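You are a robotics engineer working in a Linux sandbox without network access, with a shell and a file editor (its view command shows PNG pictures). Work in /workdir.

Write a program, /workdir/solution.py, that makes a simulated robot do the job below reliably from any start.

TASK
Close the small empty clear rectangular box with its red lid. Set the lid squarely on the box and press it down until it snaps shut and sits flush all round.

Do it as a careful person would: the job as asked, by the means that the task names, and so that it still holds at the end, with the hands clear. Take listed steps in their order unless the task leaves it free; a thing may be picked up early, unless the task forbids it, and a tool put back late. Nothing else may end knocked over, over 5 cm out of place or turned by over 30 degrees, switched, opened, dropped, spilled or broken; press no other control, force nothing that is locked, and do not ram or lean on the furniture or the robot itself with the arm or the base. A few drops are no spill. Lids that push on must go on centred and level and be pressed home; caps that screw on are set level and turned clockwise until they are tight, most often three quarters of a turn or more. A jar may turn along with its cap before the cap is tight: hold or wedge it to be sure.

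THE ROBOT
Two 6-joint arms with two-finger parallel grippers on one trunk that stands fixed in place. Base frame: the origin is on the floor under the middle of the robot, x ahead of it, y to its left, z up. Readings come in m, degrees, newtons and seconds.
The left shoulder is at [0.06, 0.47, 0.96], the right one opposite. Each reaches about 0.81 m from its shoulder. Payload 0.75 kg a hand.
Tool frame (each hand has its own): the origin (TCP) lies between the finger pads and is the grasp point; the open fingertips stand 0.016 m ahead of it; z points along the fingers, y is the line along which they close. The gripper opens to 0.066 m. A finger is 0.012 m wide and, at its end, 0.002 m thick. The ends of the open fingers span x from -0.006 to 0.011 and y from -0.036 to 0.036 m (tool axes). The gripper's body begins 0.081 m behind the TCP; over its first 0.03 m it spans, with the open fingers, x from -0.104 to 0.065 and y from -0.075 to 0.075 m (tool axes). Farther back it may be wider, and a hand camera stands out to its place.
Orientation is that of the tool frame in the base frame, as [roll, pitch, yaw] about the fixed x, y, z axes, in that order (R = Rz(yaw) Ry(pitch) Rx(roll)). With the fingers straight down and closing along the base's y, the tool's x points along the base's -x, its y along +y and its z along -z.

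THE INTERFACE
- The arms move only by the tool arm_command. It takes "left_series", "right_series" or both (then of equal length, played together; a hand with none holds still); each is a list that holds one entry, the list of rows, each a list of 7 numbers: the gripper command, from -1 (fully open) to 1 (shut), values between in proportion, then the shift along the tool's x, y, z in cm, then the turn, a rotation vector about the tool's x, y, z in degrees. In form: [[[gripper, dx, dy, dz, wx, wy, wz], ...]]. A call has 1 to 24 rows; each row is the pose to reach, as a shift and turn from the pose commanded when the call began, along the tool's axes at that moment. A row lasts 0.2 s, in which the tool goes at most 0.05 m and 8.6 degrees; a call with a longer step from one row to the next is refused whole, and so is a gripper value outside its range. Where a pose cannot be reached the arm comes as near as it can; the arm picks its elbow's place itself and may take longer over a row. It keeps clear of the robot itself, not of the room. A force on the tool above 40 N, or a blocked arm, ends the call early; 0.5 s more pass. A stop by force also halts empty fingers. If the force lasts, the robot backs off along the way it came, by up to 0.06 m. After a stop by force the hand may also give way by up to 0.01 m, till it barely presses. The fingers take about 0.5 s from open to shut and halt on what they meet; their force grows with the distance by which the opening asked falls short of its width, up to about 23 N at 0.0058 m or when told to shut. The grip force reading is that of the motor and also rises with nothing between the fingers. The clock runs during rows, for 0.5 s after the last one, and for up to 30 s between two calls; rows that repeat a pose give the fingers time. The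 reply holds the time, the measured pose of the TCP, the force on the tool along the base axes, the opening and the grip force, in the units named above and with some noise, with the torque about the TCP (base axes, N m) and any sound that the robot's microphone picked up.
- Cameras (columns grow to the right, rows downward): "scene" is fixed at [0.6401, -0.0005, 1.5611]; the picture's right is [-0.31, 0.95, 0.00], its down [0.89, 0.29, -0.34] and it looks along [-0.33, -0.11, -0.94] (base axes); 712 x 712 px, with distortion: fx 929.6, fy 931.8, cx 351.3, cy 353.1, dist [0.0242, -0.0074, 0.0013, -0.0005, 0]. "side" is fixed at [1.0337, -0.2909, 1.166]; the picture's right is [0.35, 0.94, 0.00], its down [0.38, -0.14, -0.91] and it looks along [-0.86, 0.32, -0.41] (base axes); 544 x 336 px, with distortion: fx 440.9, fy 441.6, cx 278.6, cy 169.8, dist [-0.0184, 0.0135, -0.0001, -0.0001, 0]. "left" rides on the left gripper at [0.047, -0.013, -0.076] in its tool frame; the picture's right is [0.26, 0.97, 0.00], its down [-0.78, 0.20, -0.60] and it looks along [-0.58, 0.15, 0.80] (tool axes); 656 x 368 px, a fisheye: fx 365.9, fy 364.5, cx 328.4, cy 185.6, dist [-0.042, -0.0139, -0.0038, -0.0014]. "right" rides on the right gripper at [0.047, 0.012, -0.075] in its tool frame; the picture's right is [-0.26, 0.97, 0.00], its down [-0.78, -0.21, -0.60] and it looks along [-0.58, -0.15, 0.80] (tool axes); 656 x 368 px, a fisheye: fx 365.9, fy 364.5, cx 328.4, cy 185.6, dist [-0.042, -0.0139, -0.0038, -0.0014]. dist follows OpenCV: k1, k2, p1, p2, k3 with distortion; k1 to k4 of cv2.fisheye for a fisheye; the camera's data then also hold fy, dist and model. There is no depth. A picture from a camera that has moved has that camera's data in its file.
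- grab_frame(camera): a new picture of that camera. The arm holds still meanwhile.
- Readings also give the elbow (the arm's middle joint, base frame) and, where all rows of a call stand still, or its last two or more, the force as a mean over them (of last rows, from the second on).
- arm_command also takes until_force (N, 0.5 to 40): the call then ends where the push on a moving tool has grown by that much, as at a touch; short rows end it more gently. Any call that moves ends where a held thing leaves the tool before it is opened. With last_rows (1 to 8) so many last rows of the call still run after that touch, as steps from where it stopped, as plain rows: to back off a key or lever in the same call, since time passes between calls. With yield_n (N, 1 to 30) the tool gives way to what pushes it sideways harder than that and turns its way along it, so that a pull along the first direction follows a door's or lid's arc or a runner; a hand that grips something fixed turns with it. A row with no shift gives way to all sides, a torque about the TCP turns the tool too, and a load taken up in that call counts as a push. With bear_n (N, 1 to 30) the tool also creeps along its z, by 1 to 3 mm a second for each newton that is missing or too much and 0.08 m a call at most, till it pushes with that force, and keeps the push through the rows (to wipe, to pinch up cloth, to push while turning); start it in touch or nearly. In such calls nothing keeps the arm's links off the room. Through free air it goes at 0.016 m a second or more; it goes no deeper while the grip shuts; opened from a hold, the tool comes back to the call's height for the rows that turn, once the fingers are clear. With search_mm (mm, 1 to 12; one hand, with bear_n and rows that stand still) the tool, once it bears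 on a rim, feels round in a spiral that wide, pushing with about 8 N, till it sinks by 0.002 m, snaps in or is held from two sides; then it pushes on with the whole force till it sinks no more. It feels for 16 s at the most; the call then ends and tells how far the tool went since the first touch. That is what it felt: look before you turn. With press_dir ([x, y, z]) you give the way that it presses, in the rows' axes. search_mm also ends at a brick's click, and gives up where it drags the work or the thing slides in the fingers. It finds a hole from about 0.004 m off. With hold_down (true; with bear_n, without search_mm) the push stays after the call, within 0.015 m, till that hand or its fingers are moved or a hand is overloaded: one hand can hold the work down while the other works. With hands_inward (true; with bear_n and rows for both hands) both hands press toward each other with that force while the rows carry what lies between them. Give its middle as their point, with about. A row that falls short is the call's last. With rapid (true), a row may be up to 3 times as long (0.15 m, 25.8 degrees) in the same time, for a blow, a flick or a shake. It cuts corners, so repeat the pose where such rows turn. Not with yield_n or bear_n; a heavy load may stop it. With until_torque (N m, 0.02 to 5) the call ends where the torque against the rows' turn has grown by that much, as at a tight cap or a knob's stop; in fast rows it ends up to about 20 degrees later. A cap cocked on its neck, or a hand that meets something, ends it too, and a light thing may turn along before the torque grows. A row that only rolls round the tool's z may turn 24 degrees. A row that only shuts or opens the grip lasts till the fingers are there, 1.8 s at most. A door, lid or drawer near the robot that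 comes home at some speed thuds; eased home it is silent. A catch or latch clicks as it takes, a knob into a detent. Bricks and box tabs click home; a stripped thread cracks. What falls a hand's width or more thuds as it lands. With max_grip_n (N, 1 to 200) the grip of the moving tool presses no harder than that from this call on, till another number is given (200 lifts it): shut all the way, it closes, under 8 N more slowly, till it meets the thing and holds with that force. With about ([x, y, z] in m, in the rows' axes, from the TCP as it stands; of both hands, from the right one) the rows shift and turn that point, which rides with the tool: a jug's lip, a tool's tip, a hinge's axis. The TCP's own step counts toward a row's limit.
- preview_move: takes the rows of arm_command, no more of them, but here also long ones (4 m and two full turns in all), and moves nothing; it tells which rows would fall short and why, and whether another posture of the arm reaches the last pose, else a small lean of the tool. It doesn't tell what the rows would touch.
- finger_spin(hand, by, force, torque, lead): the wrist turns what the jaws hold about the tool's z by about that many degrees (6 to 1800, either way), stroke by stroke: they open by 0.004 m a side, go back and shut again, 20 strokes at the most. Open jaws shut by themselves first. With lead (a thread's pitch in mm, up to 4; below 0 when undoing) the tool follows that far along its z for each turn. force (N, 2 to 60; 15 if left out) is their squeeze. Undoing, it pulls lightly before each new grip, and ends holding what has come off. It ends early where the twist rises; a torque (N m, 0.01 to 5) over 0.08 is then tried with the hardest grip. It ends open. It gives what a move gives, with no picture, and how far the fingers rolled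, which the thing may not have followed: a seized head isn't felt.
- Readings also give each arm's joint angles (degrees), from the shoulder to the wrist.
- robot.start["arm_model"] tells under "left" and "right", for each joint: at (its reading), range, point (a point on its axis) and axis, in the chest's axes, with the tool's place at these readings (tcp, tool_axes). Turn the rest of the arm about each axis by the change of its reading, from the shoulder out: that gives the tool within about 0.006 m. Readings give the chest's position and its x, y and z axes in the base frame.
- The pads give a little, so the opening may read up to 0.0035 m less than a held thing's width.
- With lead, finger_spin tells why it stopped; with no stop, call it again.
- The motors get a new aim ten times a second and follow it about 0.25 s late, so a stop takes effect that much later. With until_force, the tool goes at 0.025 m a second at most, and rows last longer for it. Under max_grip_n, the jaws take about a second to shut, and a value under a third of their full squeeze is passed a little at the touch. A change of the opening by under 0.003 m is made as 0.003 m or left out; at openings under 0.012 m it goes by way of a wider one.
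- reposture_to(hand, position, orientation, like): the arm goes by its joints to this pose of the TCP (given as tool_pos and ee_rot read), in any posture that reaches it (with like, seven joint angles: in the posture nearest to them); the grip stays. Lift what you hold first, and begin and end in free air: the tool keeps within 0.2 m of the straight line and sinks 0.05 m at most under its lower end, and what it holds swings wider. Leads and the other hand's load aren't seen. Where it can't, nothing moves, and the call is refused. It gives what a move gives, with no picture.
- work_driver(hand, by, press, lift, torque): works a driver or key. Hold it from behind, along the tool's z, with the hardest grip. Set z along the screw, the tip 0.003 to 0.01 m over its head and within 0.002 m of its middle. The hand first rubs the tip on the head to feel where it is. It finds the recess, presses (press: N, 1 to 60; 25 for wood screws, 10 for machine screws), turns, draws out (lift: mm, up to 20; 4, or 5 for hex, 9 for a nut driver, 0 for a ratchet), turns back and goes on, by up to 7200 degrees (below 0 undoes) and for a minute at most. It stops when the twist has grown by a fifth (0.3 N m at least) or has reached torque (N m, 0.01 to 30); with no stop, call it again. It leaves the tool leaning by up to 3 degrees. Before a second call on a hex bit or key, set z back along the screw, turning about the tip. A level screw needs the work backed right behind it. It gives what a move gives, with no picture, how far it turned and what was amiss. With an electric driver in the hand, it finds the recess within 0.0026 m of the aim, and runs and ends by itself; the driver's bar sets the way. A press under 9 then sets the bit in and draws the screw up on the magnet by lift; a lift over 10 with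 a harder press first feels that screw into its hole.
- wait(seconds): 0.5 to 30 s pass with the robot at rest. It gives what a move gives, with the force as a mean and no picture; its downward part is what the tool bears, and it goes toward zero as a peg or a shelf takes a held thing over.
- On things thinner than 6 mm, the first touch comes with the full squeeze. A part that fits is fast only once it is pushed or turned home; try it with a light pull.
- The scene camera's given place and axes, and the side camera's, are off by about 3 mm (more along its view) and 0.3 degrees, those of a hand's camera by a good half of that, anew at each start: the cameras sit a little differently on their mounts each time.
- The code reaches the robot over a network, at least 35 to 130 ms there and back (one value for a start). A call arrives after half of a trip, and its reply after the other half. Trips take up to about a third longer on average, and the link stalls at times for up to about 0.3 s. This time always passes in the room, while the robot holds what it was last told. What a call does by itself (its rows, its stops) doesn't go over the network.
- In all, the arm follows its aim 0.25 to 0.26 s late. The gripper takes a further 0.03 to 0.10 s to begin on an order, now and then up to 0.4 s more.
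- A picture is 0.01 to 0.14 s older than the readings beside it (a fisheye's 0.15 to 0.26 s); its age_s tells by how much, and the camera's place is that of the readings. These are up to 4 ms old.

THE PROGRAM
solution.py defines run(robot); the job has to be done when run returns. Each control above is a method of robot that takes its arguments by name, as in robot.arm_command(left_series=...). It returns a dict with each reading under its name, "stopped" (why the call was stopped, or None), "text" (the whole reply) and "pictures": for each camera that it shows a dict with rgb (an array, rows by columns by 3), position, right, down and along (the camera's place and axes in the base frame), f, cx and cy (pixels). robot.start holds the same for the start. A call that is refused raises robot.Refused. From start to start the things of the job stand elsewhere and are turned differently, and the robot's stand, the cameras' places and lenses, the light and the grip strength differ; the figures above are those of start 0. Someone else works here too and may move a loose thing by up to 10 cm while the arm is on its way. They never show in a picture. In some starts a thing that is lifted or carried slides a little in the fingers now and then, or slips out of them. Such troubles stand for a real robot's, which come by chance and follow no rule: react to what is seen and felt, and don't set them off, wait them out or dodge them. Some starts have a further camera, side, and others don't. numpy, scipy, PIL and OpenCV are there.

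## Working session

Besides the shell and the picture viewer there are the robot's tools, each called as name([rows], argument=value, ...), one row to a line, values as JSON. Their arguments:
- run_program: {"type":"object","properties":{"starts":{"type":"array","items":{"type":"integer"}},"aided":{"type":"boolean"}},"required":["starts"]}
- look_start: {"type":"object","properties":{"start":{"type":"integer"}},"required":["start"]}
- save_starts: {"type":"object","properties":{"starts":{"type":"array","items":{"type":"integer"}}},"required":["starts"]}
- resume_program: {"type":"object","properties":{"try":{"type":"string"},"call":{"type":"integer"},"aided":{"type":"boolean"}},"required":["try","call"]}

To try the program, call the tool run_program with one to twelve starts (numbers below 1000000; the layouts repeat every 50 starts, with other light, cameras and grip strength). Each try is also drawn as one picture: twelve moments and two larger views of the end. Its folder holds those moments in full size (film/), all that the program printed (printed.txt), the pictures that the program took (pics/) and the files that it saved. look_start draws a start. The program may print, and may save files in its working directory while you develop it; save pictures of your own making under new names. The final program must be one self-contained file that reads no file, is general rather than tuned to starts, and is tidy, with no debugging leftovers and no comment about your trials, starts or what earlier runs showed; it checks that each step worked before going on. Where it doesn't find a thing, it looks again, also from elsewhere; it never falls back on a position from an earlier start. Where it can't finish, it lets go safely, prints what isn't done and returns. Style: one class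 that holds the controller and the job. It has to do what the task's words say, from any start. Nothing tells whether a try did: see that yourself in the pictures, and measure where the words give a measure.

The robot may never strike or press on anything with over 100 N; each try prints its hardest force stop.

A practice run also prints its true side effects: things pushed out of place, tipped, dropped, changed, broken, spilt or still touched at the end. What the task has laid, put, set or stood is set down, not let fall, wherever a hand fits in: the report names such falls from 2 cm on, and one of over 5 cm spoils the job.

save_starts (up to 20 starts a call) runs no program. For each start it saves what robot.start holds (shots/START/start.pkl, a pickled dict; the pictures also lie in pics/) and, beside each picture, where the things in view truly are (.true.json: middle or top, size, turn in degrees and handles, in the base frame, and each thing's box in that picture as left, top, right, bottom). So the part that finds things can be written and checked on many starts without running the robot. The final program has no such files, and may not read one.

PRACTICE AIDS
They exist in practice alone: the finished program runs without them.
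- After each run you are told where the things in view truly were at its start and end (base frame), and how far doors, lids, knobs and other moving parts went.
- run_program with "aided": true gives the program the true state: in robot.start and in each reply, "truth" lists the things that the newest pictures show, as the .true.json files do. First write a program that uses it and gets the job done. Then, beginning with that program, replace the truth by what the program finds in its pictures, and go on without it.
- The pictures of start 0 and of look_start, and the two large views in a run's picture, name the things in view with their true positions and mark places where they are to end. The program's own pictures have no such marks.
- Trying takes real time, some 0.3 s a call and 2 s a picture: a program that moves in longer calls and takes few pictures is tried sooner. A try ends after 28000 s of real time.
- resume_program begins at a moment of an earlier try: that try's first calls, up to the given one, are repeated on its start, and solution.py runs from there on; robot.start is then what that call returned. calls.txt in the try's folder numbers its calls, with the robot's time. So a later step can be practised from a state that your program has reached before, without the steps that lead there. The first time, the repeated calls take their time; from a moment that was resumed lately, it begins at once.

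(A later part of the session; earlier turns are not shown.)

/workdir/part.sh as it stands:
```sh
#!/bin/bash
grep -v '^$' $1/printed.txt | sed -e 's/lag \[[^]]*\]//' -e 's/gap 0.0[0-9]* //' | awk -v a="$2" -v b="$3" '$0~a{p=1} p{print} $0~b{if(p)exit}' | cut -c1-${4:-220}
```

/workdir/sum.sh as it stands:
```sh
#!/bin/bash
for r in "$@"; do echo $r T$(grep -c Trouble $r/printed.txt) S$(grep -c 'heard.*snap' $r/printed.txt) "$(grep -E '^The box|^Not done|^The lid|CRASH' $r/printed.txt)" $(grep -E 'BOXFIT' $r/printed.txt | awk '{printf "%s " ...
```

run_program(starts=[265,302,304,305,309,311,313,316,318,319,320,321], aided=true)

```text
start 265: the program ran to its end; ended at 143 s after 87 calls; force stops 0; side effects: none; picture: runs/032_start265/film.png
truly, at the start (base frame, m): sample box middle [0.419, 0.07, 0.75], turned 152.0 degrees; lid middle [0.53, -0.177, 0.738], turned -135.0 degrees; storage box middle [0.494, 0.416, 0.788], turned -129.0 degrees; kitchen scale tare button middle [0.728, -0.078, 0.739], slid to -0.0 (shut 0.0, open 0.002)
truly, at the end (base frame, m): sample box middle [0.431, 0.068, 0.75], turned 154.0 degrees; storage box middle [0.494, 0.416, 0.788], turned -129.0 degrees; plastic dish middle [0.399, 0.724, 0.739], turned -135.0 degrees
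truly, parts that move: kitchen scale tare button slides from 0 (shut) to 2 (open) mm: -0 at the start, -0 to -0 on the way, -0 at the end

start 302: the program ran to its end; ended at 94 s after 57 calls; force stops 0; side effects: none; picture: runs/032_start302/film.png
truly, at the start (base frame, m): sample box middle [0.453, 0.059, 0.75], turned -142.0 degrees; lid middle [0.46, -0.177, 0.738], turned -135.0 degrees; kitchen scale tare button middle [0.657, -0.078, 0.739], slid to -0.0 (shut 0.0, open 0.002); storage box middle [0.423, 0.416, 0.788], turned -129.0 degrees; sanding block middle [0.753, -0.117, 0.735], turned -133.0 degrees; kitchen scale middle [0.679, 0.021, 0.729], turned -45.0 degrees; rubber stamp middle [0.792, -0.191, 0.759], turned -135.0 degrees
truly, at the end (base frame, m): sample box middle [0.461, 0.061, 0.75], turned -140.0 degrees; storage box middle [0.423, 0.416, 0.788], turned -129.0 degrees
truly, parts that move: kitchen scale tare button slides from 0 (shut) to 2 (open) mm: -0 at the start, -0 to -0 on the way, -0 at the end; burred cord lock plunger slides from 0 (shut) to 3 (open) mm: -0 at the start, -0 to -0 on the way, -0 at the end; black cord lock plunger slides from 0 (shut) to 3 (open) mm: -0 at the start, -0 to -0 on the way, -0 at the end

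start 304: the program ran to its end; ended at 99 s after 59 calls; force stops 0; side effects: none; picture: runs/032_start304/film.png
truly, at the start (base frame, m): sample box middle [0.434, 0.05, 0.75], turned 34.0 degrees; lid middle [0.53, -0.177, 0.738], turned -135.0 degrees; storage box middle [0.493, 0.416, 0.788], turned -129.0 degrees; kitchen scale tare button middle [0.728, -0.078, 0.739], slid to -0.0 (shut 0.0, open 0.002)
truly, at the end (base frame, m): sample box middle [0.439, 0.052, 0.75], turned 36.0 degrees; storage box middle [0.493, 0.416, 0.788], turned -129.0 degrees; plastic dish middle [0.399, 0.724, 0.739], turned -135.0 degrees; cord lock middle [0.36, 0.75, 0.73], turned -125.0 degrees
truly, parts that move: kitchen scale tare button slides from 0 (shut) to 2 (open) mm: -0 at the start, -0 to -0 on the way, -0 at the end; black cord lock plunger slides from 0 (shut) to 3 (open) mm: -0 at the start, -0 to -0 on the way, -0 at the end

start 305: the program ran to its end; ended at 101 s after 60 calls; force stops 0; side effects: none; picture: runs/032_start305/film.png
truly, at the start (base frame, m): sample box middle [0.396, -0.027, 0.75], turned -31.0 degrees; lid middle [0.495, -0.141, 0.738], turned -135.0 degrees; kitchen scale tare button middle [0.692, -0.043, 0.739], slid to -0.0 (shut 0.0, open 0.002)
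truly, at the end (base frame, m): sample box middle [0.402, -0.026, 0.75], turned -29.0 degrees; storage box middle [0.458, 0.451, 0.788], turned -129.0 degrees; cord lock middle [0.414, 0.732, 0.73], turned -53.0 degrees; plastic dish middle [0.364, 0.759, 0.739], turned -135.0 degrees; burred cord lock middle [0.387, 0.755, 0.73], turned -87.0 degrees; cord lock middle [0.421, 0.764, 0.73], turned 5.0 degrees; cord lock without plunger middle [0.363, 0.776, 0.73], turned -95.0 degrees; cord lock middle [0.325, 0.785, 0.73], turned -125.0 degrees; cord lock middle [0.348, 0.79, 0.73], turned 15.0 degrees
truly, parts that move: kitchen scale tare button slides from 0 (shut) to 2 (open) mm: -0 at the start, -0 to -0 on the way, -0 at the end

start 309: the program ran to its end; ended at 234 s after 146 calls; force stops 1, the hardest at 44 N; side effects: none; picture: runs/032_start309/film.png
truly, at the start (base frame, m): sample box middle [0.367, 0.142, 0.75], turned 69.0 degrees; lid middle [0.495, -0.141, 0.738], turned -135.0 degrees; storage box middle [0.458, 0.451, 0.788], turned -129.0 degrees; kitchen scale tare button middle [0.692, -0.043, 0.739], slid to -0.0 (shut 0.0, open 0.002); kitchen scale middle [0.714, 0.057, 0.729], turned -45.0 degrees
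truly, at the end (base frame, m): sample box middle [0.377, 0.154, 0.75], turned 67.0 degrees; storage box middle [0.46, 0.457, 0.788], turned -128.0 degrees; lid middle [0.377, 0.154, 0.779], turned -113.0 degrees; plastic dish middle [0.364, 0.759, 0.739], turned -135.0 degrees
truly, parts that move: kitchen scale tare button slides from 0 (shut) to 2 (open) mm: -0 at the start, -0 to -0 on the way, -0 at the end; black cord lock plunger slides from 0 (shut) to 3 (open) mm: -0 at the start, -0 to -0 on the way, -0 at the end

start 311: the program ran to its end; ended at 99 s after 59 calls; force stops 0; side effects: none; picture: runs/032_start311/film.png
truly, at the start (base frame, m): sample box middle [0.355, 0.127, 0.75], turned -87.0 degrees; storage box middle [0.494, 0.486, 0.788], turned -129.0 degrees; lid middle [0.53, -0.106, 0.738], turned -135.0 degrees
truly, at the end (base frame, m): sample box middle [0.355, 0.127, 0.75], turned -87.0 degrees; storage box middle [0.494, 0.486, 0.788], turned -129.0 degrees; lid middle [0.355, 0.127, 0.779], turned -87.0 degrees
truly, parts that move: kitchen scale tare button slides from 0 (shut) to 2 (open) mm: -0 at the start, -0 to -0 on the way, -0 at the end

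start 313: the program ran to its end; ended at 93 s after 56 calls; force stops 0; side effects: none; picture: runs/032_start313/film.png
truly, at the start (base frame, m): sample box middle [0.395, 0.042, 0.75], turned -139.0 degrees; lid middle [0.53, -0.106, 0.738], turned -135.0 degrees; storage box middle [0.494, 0.486, 0.788], turned -129.0 degrees; kitchen scale middle [0.75, 0.092, 0.729], turned -45.0 degrees; kitchen scale tare button middle [0.728, -0.008, 0.739], slid to -0.0 (shut 0.0, open 0.002)
truly, at the end (base frame, m): sample box middle [0.399, 0.045, 0.75], turned -138.0 degrees; storage box middle [0.494, 0.486, 0.788], turned -129.0 degrees
truly, parts that move: kitchen scale tare button slides from 0 (shut) to 2 (open) mm: -0 at the start, -0 to -0 on the way, -0 at the end

start 316: the program ran to its end; ended at 93 s after 56 calls; force stops 0; side effects: none; picture: runs/032_start316/film.png
truly, at the start (base frame, m): sample box middle [0.485, -0.038, 0.75], turned 59.0 degrees; lid middle [0.53, -0.177, 0.738], turned -135.0 degrees
truly, at the end (base frame, m): sample box middle [0.493, -0.023, 0.75], turned 58.0 degrees; storage box middle [0.494, 0.416, 0.788], turned -129.0 degrees; cord lock middle [0.45, 0.697, 0.73], turned -53.0 degrees; plastic dish middle [0.399, 0.724, 0.739], turned -135.0 degrees; burred cord lock middle [0.423, 0.72, 0.73], turned -87.0 degrees; cord lock without plunger middle [0.399, 0.741, 0.73], turned -95.0 degrees; cord lock middle [0.36, 0.75, 0.73], turned -125.0 degrees; cord lock middle [0.456, 0.728, 0.73], turned 5.0 degrees; cord lock middle [0.383, 0.755, 0.73], turned 15.0 degrees; cord lock middle [0.422, 0.756, 0.73], turned -165.0 degrees; burred cord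 lock middle [0.444, 0.76, 0.73], turned -105.0 degrees; cord lock middle [0.397, 0.781, 0.73], turned 65.0 degrees
truly, parts that move: kitchen scale tare button slides from 0 (shut) to 2 (open) mm: -0 at the start, -0 to -0 on the way, -0 at the end

start 318: the program ran to its end; ended at 132 s after 81 calls; force stops 0; side effects: none; picture: runs/032_start318/film.png
truly, at the start (base frame, m): sample box middle [0.397, 0.093, 0.75], turned 150.0 degrees; lid middle [0.495, -0.141, 0.738], turned -135.0 degrees; storage box middle [0.458, 0.451, 0.788], turned -129.0 degrees
truly, at the end (base frame, m): sample box middle [0.406, 0.086, 0.75], turned 151.0 degrees; storage box middle [0.458, 0.451, 0.788], turned -129.0 degrees; lid middle [0.406, 0.086, 0.779], turned -30.0 degrees
truly, parts that move: black cord lock plunger slides from 0 (shut) to 3 (open) mm: -0 at the start, -0 to -0 on the way, -0 at the end; kitchen scale tare button slides from 0 (shut) to 2 (open) mm: -0 at the start, -0 to -0 on the way, -0 at the end

start 319: the program ran to its end; ended at 135 s after 79 calls; force stops 0; side effects: none; picture: runs/032_start319/film.png
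truly, at the start (base frame, m): sample box middle [0.465, 0.116, 0.75], turned 150.0 degrees; lid middle [0.566, -0.141, 0.738], turned -135.0 degrees
truly, at the end (base frame, m): sample box middle [0.473, 0.113, 0.75], turned 152.0 degrees; storage box middle [0.529, 0.451, 0.788], turned -129.0 degrees; plastic dish middle [0.435, 0.759, 0.739], turned -135.0 degrees; lid middle [0.473, 0.113, 0.779], turned -29.0 degrees
truly, parts that move: kitchen scale tare button slides from 0 (shut) to 2 (open) mm: -0 at the start, -0 to -0 on the way, -0 at the end

start 320: the program ran to its end; ended at 147 s after 86 calls; force stops 0; side effects: none; picture: runs/032_start320/film.png
truly, at the start (base frame, m): sample box middle [0.39, 0.107, 0.75], turned 179.0 degrees; storage box middle [0.493, 0.416, 0.788], turned -129.0 degrees; lid middle [0.53, -0.177, 0.738], turned -135.0 degrees
truly, at the end (base frame, m): sample box middle [0.4, 0.106, 0.75], turned 179.0 degrees; storage box middle [0.493, 0.416, 0.788], turned -129.0 degrees; plastic dish middle [0.399, 0.724, 0.739], turned -135.0 degrees; cord lock without plunger middle [0.398, 0.741, 0.73], turned -95.0 degrees; cord lock middle [0.36, 0.75, 0.73], turned -125.0 degrees; cord lock middle [0.383, 0.755, 0.73], turned 15.0 degrees; lid middle [0.4, 0.106, 0.779], turned -1.0 degrees; cord lock middle [0.422, 0.756, 0.73], turned -165.0 degrees; cord lock middle [0.397, 0.781, 0.73], turned 65.0 degrees
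truly, parts that move: kitchen scale tare button slides from 0 (shut) to 2 (open) mm: -0 at the start, -0 to -0 on the way, -0 at the end

start 321: the program ran to its end; ended at 102 s after 57 calls; force stops 0; side effects: none; picture: runs/032_start321/film.png
truly, at the start (base frame, m): sample box middle [0.386, -0.031, 0.75], turned -58.0 degrees; lid middle [0.53, -0.177, 0.738], turned -135.0 degrees
truly, at the end (base frame, m): sample box middle [0.385, -0.027, 0.75], turned -59.0 degrees; storage box middle [0.493, 0.416, 0.788], turned -129.0 degrees; plastic dish middle [0.399, 0.724, 0.739], turned -135.0 degrees; burred cord lock middle [0.423, 0.72, 0.73], turned -87.0 degrees; cord lock without plunger middle [0.398, 0.741, 0.73], turned -95.0 degrees; cord lock middle [0.36, 0.75, 0.73], turned -125.0 degrees; cord lock middle [0.383, 0.755, 0.73], turned 15.0 degrees; cord lock middle [0.422, 0.756, 0.73], turned -165.0 degrees; burred cord lock middle [0.444, 0.76, 0.73], turned -105.0 degrees; cord lock middle [0.397, 0.781, 0.73], turned 65.0 degrees
truly, parts that move: kitchen scale tare button slides from 0 (shut) to 2 (open) mm: -0 at the start, -0 to -0 on the way, -0 at the end
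```

```bash
cd /workdir && ./sum.sh runs/032_* && grep -n -E '^==|Trouble|!!' runs/032_start309/printed.txt | cut -c1-200
```

```text
runs/032_start265 T0 S1 The box is shut. 0.90 0.86 lid [0.431, 0.068, 0.779] -26.0 t0
runs/032_start302 T0 S1 The box is shut. 1.00 0.98 lid [0.461, 0.061, 0.779] -140.0 t0
runs/032_start304 T0 S1 The box is shut. 1.00 0.93 lid [0.439, 0.052, 0.779] -144.0 t0
runs/032_start305 T0 S1 The box is shut. 0.98 0.98 lid [0.402, -0.026, 0.779] 151.0 t0
runs/032_start309 T3 S1 The box is shut. 0.97 0.97 1.00 0.93 lid [0.377, 0.154, 0.779] -113.0 t0
runs/032_start311 T0 S1 The box is shut. 0.97 0.93 lid [0.355, 0.127, 0.779] -87.0 t0
runs/032_start313 T0 S1 The box is shut. 1.00 0.95 lid [0.399, 0.045, 0.779] -138.0 t0
runs/032_start316 T0 S1 The box is shut. 0.88 0.90 lid [0.493, -0.023, 0.779] -122.0 t0
runs/032_start318 T0 S1 The box is shut. 0.91 0.90 lid [0.406, 0.086, 0.779] -30.0 t0
runs/032_start319 T0 S1 The box is shut. 0.91 0.90 lid [0.473, 0.113, 0.779] -29.0 t0
runs/032_start320 T0 S1 The box is shut. 0.83 0.88 lid [0.4, 0.106, 0.779] -1.0 t0
runs/032_start321 T0 S1 The box is shut. 0.95 0.88 lid [0.385, -0.027, 0.779] -59.0 t0
1:== survey call 0 t 0.0
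9:== pick call 3 t 6.1
11:== take call 3 t 6.1 right [ 0.4885 -0.1434  0.7293] rpy [ 0.   0.  44.7] 18 0.0 0.003
30:== deliver call 19 t 30.1 right
33:== put call 20 t 30.1 right [0.36   0.1426 0.7676] rpy [ 0.   0.  68.6]
34:== carry call 20 t 30.1 right [0.3594 0.1408 0.8384] rpy [  0.  -10.   68.6]
35:   !! 21 stopped in row 4 (right hand): the held thing left the tool; the commanded pose is now the measured one
37:Trouble: the right arm was stopped: stopped in row 4 (right hand): the held thing left the tool; the commanded pose is now the measured one
38:== recover call 21 t 32.0
39:== let_go call 21 t 32.0 right
43:== survey call 25 t 41.4
49:== pick call 26 t 41.4
51:== take call 26 t 41.4 right [ 0.4926 -0.1385  0.7256] rpy [ 0.   0.  44.8] 14 0.0 0.003
68:== deliver call 40 t 61.9 right
71:== put call 41 t 61.9 right [0.3601 0.1426 0.7676] rpy [ 0.   0.  68.7]
72:== carry call 41 t 61.9 right [0.3612 0.1454 0.8384] rpy [  0.  -10.   68.7]
105:== let_go call 63 t 94.3 right
107:== survey call 65 t 98.0
114:== press call 68 t 104.7
119:Trouble: the lid lies askew on the box
120:== recover call 71 t 110.1
123:== survey call 73 t 115.1
129:== pick call 74 t 115.1
131:== take call 74 t 115.1 left [0.3617 0.1498 0.7825] rpy [  -0.     0.  -110.9] 18 0.001 0.002
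147:   !! 88 stopped in row 6 (left hand): the force on the tool passed its limit at 44 N (the readings are from after the stop); the commanded pose is now the measured one
149:Trouble: the left arm was stopped: stopped in row 6 (left hand): the force on the tool passed its limit at 44 N (the readings are from after the stop); the commanded pose is now the measured one
150:== recover call 88 t 140.1
151:== let_go call 88 t 140.1 left
155:== survey call 93 t 151.7
161:== pick call 94 t 151.7
163:== take call 94 t 151.7 left [0.3521 0.1538 0.7817] rpy [-0.   0.1 67. ] 14 0.001 0.002
183:== deliver call 112 t 180.0 left
186:== put call 113 t 180.0 left [0.3617 0.1498 0.7676] rpy [ 0.   0.  69.1]
187:== carry call 113 t 180.0 left [0.363  0.1533 0.8384] rpy [  0.  -10.   69.1]
213:== let_go call 130 t 203.5 left
215:== survey call 132 t 207.2
222:== press call 136 t 216.1
229:   !! 142 heard: snap
232:== survey call 143 t 229.1
```

View /workdir/runs/032_start309/film.png

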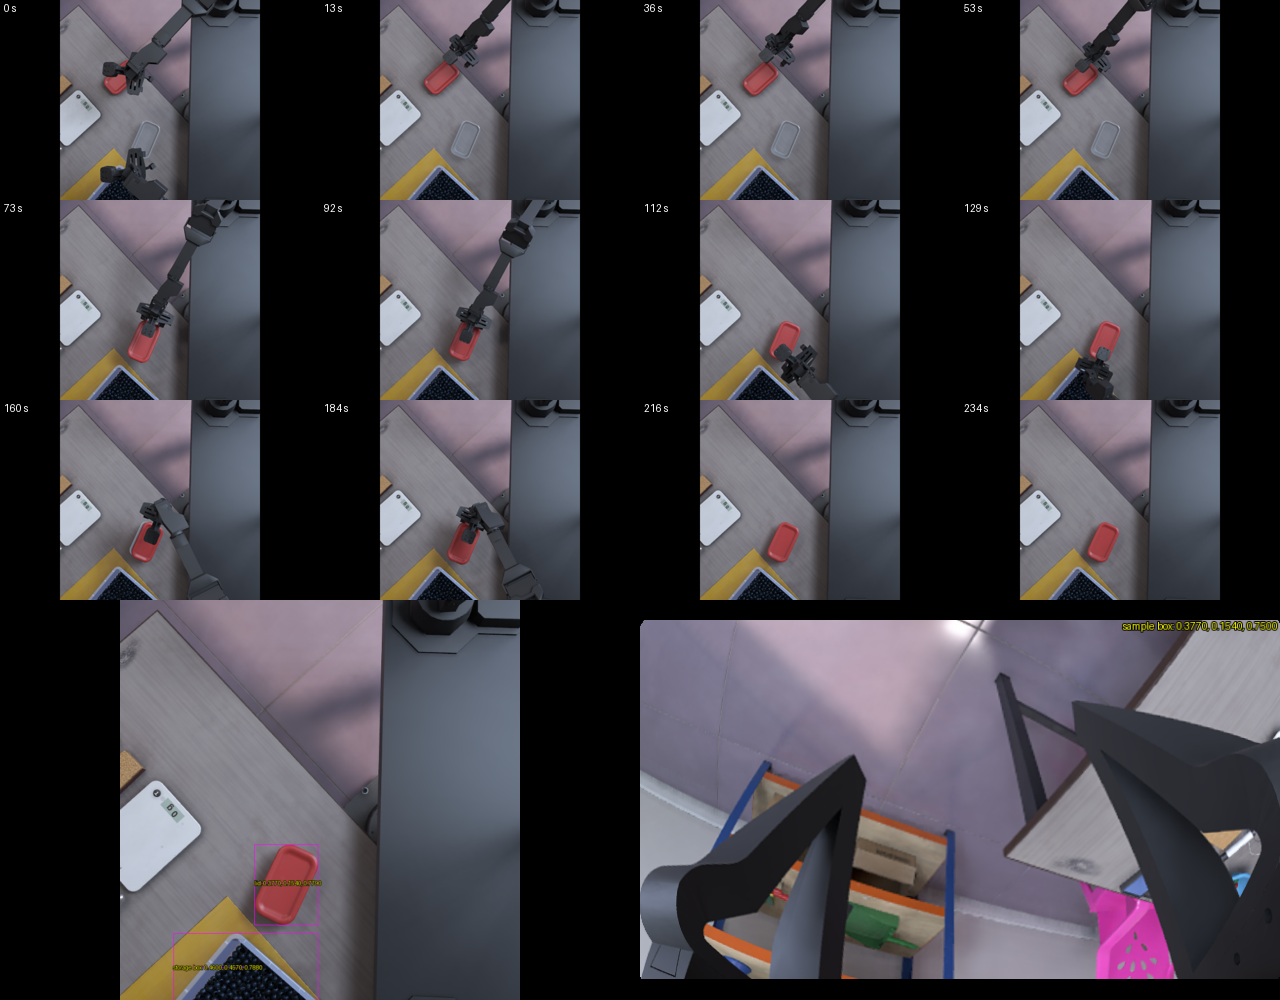

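```bash
cd /workdir && ./part.sh runs/032_start309 '== put call 41' '== recover call 88' 230
```

```text
== put call 41 t 61.9 right [0.3601 0.1426 0.7676] rpy [ 0.   0.  68.7]
== carry call 41 t 61.9 right [0.3612 0.1454 0.8384] rpy [  0.  -10.   68.7]
    42 r err [ 1.9 -0.5  0.2 -0.  -0.5 -0. ] q [ 32.  23. 108.  14.  28. -26.] F [12.2, 8.2, -6.2]   box [0.367, 0.142, 0.75] 69.0 t0 lid [0.505, -0.133, 0.853] -136.0 t11
  [43] lid right share 0.91 [ 0.4989 -0.1344  0.8386] rpy [ -0.6 -10.5  43.1] d [-0.2  0.3  0.2 -0.1 -0.2 -0.6]  box [0.367, 0.142, 0.75] 69.0 t0 lid [0.505, -0.133, 0.853] -136.0 t11
  held: tip front [-82.5  -0.6  -8.1] rot [  0.4 -14.3   2.1] gap 0.0488
    44 r err [ 0.5 -1.7 -1.7 -0.4 -0.3 -0.1] q [ 43.  27. 101.  11.  31. -21.] F [-10.3, -10.7, 1.4]   box [0.367, 0.142, 0.75] 69.0 t0 lid [0.458, -0.04, 0.851] -127.0 t10
  [45] lid right share 0.88 [ 0.4529 -0.0428  0.8362] rpy [ -0.2 -10.   52.4] d [ 0.4 -0.1  0.1  0.2  0.1  0.5]  box [0.367, 0.142, 0.75] 69.0 t0 lid [0.458, -0.04, 0.851] -127.0 t10
  held: tip front [-82.7   0.4  -8. ] rot [  0.  -14.2   1.7] gap 0.0488
    46 r err [ 2.1 -2.3 -2.6 -0.4 -0.1  0.2] q [ 52.  34.  88.   8.  37. -17.] F [-10.2, -12.5, 2.8]   box [0.367, 0.142, 0.75] 69.0 t0 lid [0.414, 0.055, 0.85] -119.0 t10
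  [47] lid right share 0.89 [0.4094 0.051  0.8348] rpy [-0.5 -9.8 60.5] d [ 0.9  0.9 -0.3 -0.  -0.3 -0.1]  box [0.367, 0.142, 0.75] 69.0 t0 lid [0.414, 0.055, 0.85] -119.0 t10
  held: tip front [-83.9   0.7  -7.3] rot [  0.3 -14.1   1.8] gap 0.0488
    48 r err [ 3.3 -2.2 -4.8 -0.9 -0.5  0.1] q [ 60.  44.  69.   7.  47. -16.] F [-6.4, -12.3, 2.4]   box [0.367, 0.142, 0.75] 69.0 t0 lid [0.369, 0.147, 0.848] -111.0 t9
  [49] lid right share 0.92 [0.3639 0.1414 0.833 ] rpy [-0.4 -8.5 69.1] d [-0.4 -2.1  0.5 -0.7  0.7  0.3]  box [0.367, 0.142, 0.75] 69.0 t0 lid [0.369, 0.147, 0.848] -111.0 t9
  held: tip front [-81.7   1.3  -9.4] rot [ -0.2 -14.9   1.6] gap 0.0488
  [50] lid scene share 0.81 [0.3635 0.1489 0.8413] rpy [-0.6 -8.4 68.7] d [-0.4  7.5  8.3 -0.1 -0.2 -0.4]  box [0.367, 0.142, 0.75] 69.0 t0 lid [0.369, 0.147, 0.848] -111.0 t9
     cal right [ 1.9 -0.3  0.5 -1.8 -2.7  4. ] rest [ 2.   5.1 -0.2  1.3 -0.2  0.3]
    51 r err [ 4.2 -3.1 -5.7 -0.9 -0.5 -0.1] q [ 59.  44.  72.   7.  43. -17.] F [12.1, 19.0, -5.2]  
    52 r err [ 2.5 -1.8 -0.6 -0.2 -0.4 -0.3] q [ 59.  43.  72.   8.  43. -17.] F [11.8, 19.4, -4.5]  
    53 r err [ 0.6 -0.1 -4.5 -0.6 -0.2  0.4] q [ 60.  44.  71.   8.  44. -18.] F [-8.0, -15.4, 1.4]  
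    54 r err [ 0.7  1.1 -0.6 -0.1 -0.2  0.3] q [ 60.  43.  72.   8.  43. -18.] F [11.6, 17.8, -6.7]  
  [55] lid right share 0.85 [0.3617 0.1483 0.8377] rpy [ -0.3 -10.8  69.2] d [ 0.2  1.6 -0.1  0.7 -0.3  0.1]  box [0.367, 0.142, 0.75] 69.0 t0 lid [0.367, 0.145, 0.846] -111.0 t11
  held: tip front [-83.4   1.1  -7.9] rot [ -0.2 -14.1   1.4] gap 0.0488
     cal right [ 1.8  0.   1.1 -1.  -4.1  3.4] rest [ 3.5  5.1  0.3  1.2 -0.5  0.3]
  BOXFIT right wide share 0.97 d [ 0.4  0.8  4.7 -0.9 -0.  -0.1] rel [  3.2  -0.   60.8   0.4 -12.4   0.5] true [ 2.8  1.1 65.5] yaw 0.0 tilt 11
    56 r err [ 0.6 -1.1 -0.2  0.2  0.  -0. ] q [ 60.  47.  66.   7.  47. -16.] F [-11.0, -18.9, 1.5]  
  [57] lid right share 0.92 [0.3661 0.1548 0.8221] rpy [-0.2 -9.2 68.2] d [-0.6 -1.3 -0.3 -0.9  0.1 -0.4]  box [0.367, 0.142, 0.75] 69.0 t0 lid [0.372, 0.153, 0.835] -112.0 t9
  held: tip front [-81.7   0.6  -9.1] rot [  0.1 -15.    1.7] gap 0.0488
     cal right [ 1.8  0.   0.9 -1.2 -3.7  3.6] rest [ 3.2  4.9  0.3  1.2 -0.5  0.3]
  BOXFIT right near share 0.97 d [-0.3  0.2 -0.4  0.2 -0.1  0.1] rel [13.  -1.4 55.2 -0.2 -8.8 -0.5] true [12.1 -0.6 54.5] yaw -1.0 tilt 9
    58 r err [-0.4 -0.7  0.7  0.   0.2 -0.2] q [ 59.  44.  76.   9.  39. -19.] F [10.3, 19.6, -6.0]  
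    59 r err [ 3.   2.8  3.6  0.4 -0.5  0. ] q [ 59.  46.  75.   9.  37. -19.] F [-2.8, -3.9, 4.9]  
    60 r err [ 0.2  0.4 -0.7  0.1 -0.1 -0.2] q [ 59.  46.  76.   9.  37. -19.] F [3.1, 4.6, 3.4]  
    61 r err [-0.4 -1.9  1.1 -0.2  0.   0.1] q [ 60.  48.  72.   9.  39. -19.] F [-8.8, -17.7, 5.3]   box [0.368, 0.147, 0.75] 70.0 t0 lid [0.365, 0.143, 0.798] -111.0 t10
    62 r err [-0.7  1.   4.4  0.2  0.1  0.1] q [ 60.  56.  54.   5.  61. -14.] F [-12.0, -21.8, 6.3]   box [0.369, 0.149, 0.751] 70.0 t0 lid [0.369, 0.147, 0.793] -112.0 t5
== let_go call 63 t 94.3 right
    65 r err [-0.3  1.5  0.5 -0.1 -0.1  0.1] q [ 60.  51.  62.   5.  59. -15.] F [12.7, 22.4, -5.7]   box [0.371, 0.15, 0.75] 69.0 t0 lid [0.369, 0.149, 0.787] -111.0 t7
== survey call 65 t 98.0
    66 r err [-2.2 -1.9 -2.4 -0.3  0.5  0.5] q [ 60.  39.  57.   5.  76. -14.] F [1.9, 1.1, -7.5]   box [0.371, 0.15, 0.75] 69.0 t0 lid [0.369, 0.149, 0.787] -111.0 t7
    67 r err [-5.4  5.8  4.2  1.8 -1.4  0.6] q [  4. -18. 116.   2.  81.   3.] F [11.6, 0.3, 2.8]   box [0.371, 0.15, 0.75] 69.0 t0 lid [0.369, 0.149, 0.787] -111.0 t7
  [68] lid scene share 1.00 [0.3616 0.1499 0.7818] rpy [ 0.6  0.4 69.1] d [-0.4 -0.1  4.7 -0.2  0.7  0.1]  box [0.371, 0.15, 0.75] 69.0 t0 lid [0.369, 0.149, 0.787] -111.0 t7
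  [68] lid scene share 0.99 [0.3617 0.1498 0.7822] rpy [ 0.  -0.  69.1] d [-0.3 -0.2  5.1  0.   0.   0.1]  box [0.371, 0.15, 0.75] 69.0 t0 lid [0.369, 0.149, 0.787] -111.0 t7
  [68] lid scene share 1.00 [0.3618 0.1499 0.7811] rpy [-0.  -0.5 69.1] d [ 0.1  0.  -0.7  0.6 -0.8 -0. ]  box [0.371, 0.15, 0.75] 69.0 t0 lid [0.369, 0.149, 0.787] -111.0 t7
  [68] lid scene share 1.00 [0.3617 0.1498 0.7823] rpy [ 0.  -0.  69.1] d [-0. -0.  0.  0.  0.  0.]  box [0.371, 0.15, 0.75] 69.0 t0 lid [0.369, 0.149, 0.787] -111.0 t7
== press call 68 t 104.7
    69 l err [-0.6 -0.2 -2.7  0.1  0.  -0.1] q [ 47.  -2. 120.  -0.  42.   0.] F [1.4, 0.2, 7.3]   box [0.371, 0.15, 0.75] 69.0 t0 lid [0.369, 0.149, 0.787] -111.0 t7
    70 l err [-0.2  0.9 -2.1  0.2  0.1 -0.1] q [ 47.   6. 126.  -0.  29.  -0.] F [0.6, -1.4, 6.4]   box [0.371, 0.15, 0.75] 69.0 t0 lid [0.369, 0.149, 0.787] -111.0 t7
  [71] lid left share 0.96 [0.3684 0.1519 0.7729] rpy [-6.3 -7.7 63.7] d [ 6.7  2.1  5.2  4.5 -8.9 -5.8]  box [0.371, 0.15, 0.75] 69.0 t0 lid [0.369, 0.149, 0.787] -111.0 t7
     cal left [-1.7  0.7 -1.1  9.9  2.5 -1.5] rest [-3.6 10.2  1.   2.5  1.   0. ]
Trouble: the lid lies askew on the box
== recover call 71 t 110.1
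    72 l err [-0.5  0.5 -0.1 -0.3  0.1 -0.1] q [ 46.  -2. 120.   0.  43.  -1.] F [-0.9, -1.4, -9.6]   box [0.371, 0.15, 0.75] 69.0 t0 lid [0.369, 0.149, 0.787] -111.0 t7
    73 l err [-1.1 -0.7 -0.3 -0.6 -0.4 -0.2] q [  4. -17. 115.   1.  81.   3.] F [2.2, -0.2, -8.2]   box [0.371, 0.15, 0.75] 69.0 t0 lid [0.369, 0.149, 0.787] -111.0 t7
== survey call 73 t 115.1
  [74] lid scene share 1.00 [0.3617 0.15   0.7815] rpy [ 0.3 -0.6 69. ] d [-0.3 -0.   4.4  0.7  0.1  0.1]  box [0.371, 0.15, 0.75] 69.0 t0 lid [0.369, 0.149, 0.787] -111.0 t7
  [74] lid scene share 1.00 [0.3617 0.1498 0.7825] rpy [ 0.  -0.  69.1] d [-0.3 -0.2  5.3  0.1  0.   0.1]  box [0.371, 0.15, 0.75] 69.0 t0 lid [0.369, 0.149, 0.787] -111.0 t7
  [74] lid scene share 1.00 [0.3616 0.15   0.7816] rpy [ 0.6 -0.6 69.1] d [-0.1  0.   0.1  0.1  0.3  0. ]  box [0.371, 0.15, 0.75] 69.0 t0 lid [0.369, 0.149, 0.787] -111.0 t7
  [74] lid scene share 1.00 [0.3617 0.1498 0.7825] rpy [ 0.  -0.  69.1] d [-0.   0.   0.   0.1  0.  -0. ]  box [0.371, 0.15, 0.75] 69.0 t0 lid [0.369, 0.149, 0.787] -111.0 t7
  box None
== pick call 74 t 115.1
  plan 2.2 left [0.3617 0.1498 0.7825] rpy [  -0.     0.  -110.9] 18 0.1 s
== take call 74 t 115.1 left [0.3617 0.1498 0.7825] rpy [  -0.     0.  -110.9] 18 0.001 0.002
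    75 l err [-0.2  1.  -5.   0.2  0.3  0.1] q [ 23.  12. 101.  19.  67. -95.] F [-11.8, 6.0, 0.0]   box [0.371, 0.15, 0.75] 69.0 t0 lid [0.369, 0.149, 0.787] -111.0 t7
    76 l err [-0.4  0.  -3.2 -0.1  0.5  0.3] q [  23.   19.  107.   22.   56. -100.] F [3.2, -0.2, 7.1]   box [0.371, 0.15, 0.75] 69.0 t0 lid [0.369, 0.149, 0.787] -111.0 t7
  [77] lid left share 0.98 [0.3571 0.1614 0.7655] rpy [   6.     6.5 -116.5] d [ -4.6  11.6 -17.    3.5  -8.1  -5.9]  box [0.371, 0.15, 0.75] 69.0 t0 lid [0.369, 0.149, 0.787] -111.0 t7
     cal left [-1.4  0.9  0.3  5.1  0.5  1.5] rest [ 3.1  1.4  1.1  0.2 -0.7 -0.1]
    78 l err [ 0.5 -3.1  1.4 -0.4 -0.3 -0.5] q [  28.   22.  112.   19.   41. -104.] F [0.4, -1.1, 11.3]  
  [79] lid left share 0.96 [0.3643 0.1526 0.7687] rpy [   3.6    2.1 -110.8] d [ 2.6  2.8 -1.8  0.6  0.   0.1]  box [0.371, 0.15, 0.75] 69.0 t0 lid [0.369, 0.149, 0.787] -111.0 t7
     cal left [-1.2  0.7  0.3  5.6  0.6  1.3] rest [ 3.1  0.2  1.6  0.  -0.9 -0.1]
    81 l err [ 4.8 -9.2 15.1 -1.4 -2.3 -2. ] q [  29.   23.  112.   19.   38. -106.] F [-16.3, 4.4, 25.8]  
    82 l err [ 5.1 -9.5 14.6 -1.4 -2.5 -2.2] q [  29.   23.  112.   19.   38. -106.] F [-10.6, 1.3, 37.0]  
    83 l err [-0.4 -7.   6.2 -0.6 -1.2 -2.6] q [  29.   24.  112.   19.   38. -106.] F [0.7, -10.7, 29.1]  
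    84 l err [-0.3 -6.9  6.1 -0.5 -1.2 -2.7] q [  29.   24.  112.   19.   38. -106.] F [-1.4, -9.3, 28.1]  
    85 l err [-0.4 -6.6  6.  -0.4 -1.3 -2.7] q [  29.   24.  112.   19.   38. -106.] F [9.1, -16.2, 31.4]  
  [86] lid left share 0.74 [0.356  0.1526 0.7685] rpy [  11.3   -1.  -110.5] d [-5.6  2.8 -2.  -5.  -6.2  0.3]  box [0.372, 0.147, 0.75] 68.0 t0 lid [0.359, 0.153, 0.788] -113.0 t12
     cal left [-1.1  2.1 -3.7  1.2  8.1  6.3] rest [-0.1 14.   1.1  2.1  0.  -0.6]
    87 l err [ 5.5 -5.6 17.8 -1.1 -2.4 -0.1] q [  29.   19.  121.   27.   26. -114.] F [11.7, -14.9, 16.3]  
   !! 88 stopped in row 6 (left hand): the force on the tool passed its limit at 44 N (the readings are from after the stop); the commanded pose is now the measured one
    88 l err [ 5.3 -6.4 17.9 -1.3 -2.5 -0.1] q [  29.   19.  121.   28.   26. -114.] F [-1.4, -0.2, 0.2]  
Trouble: the left arm was stopped: stopped in row 6 (left hand): the force on the tool passed its limit at 44 N (the readings are from after the stop); the commanded pose is now the measured one
== recover call 88 t 140.1
```

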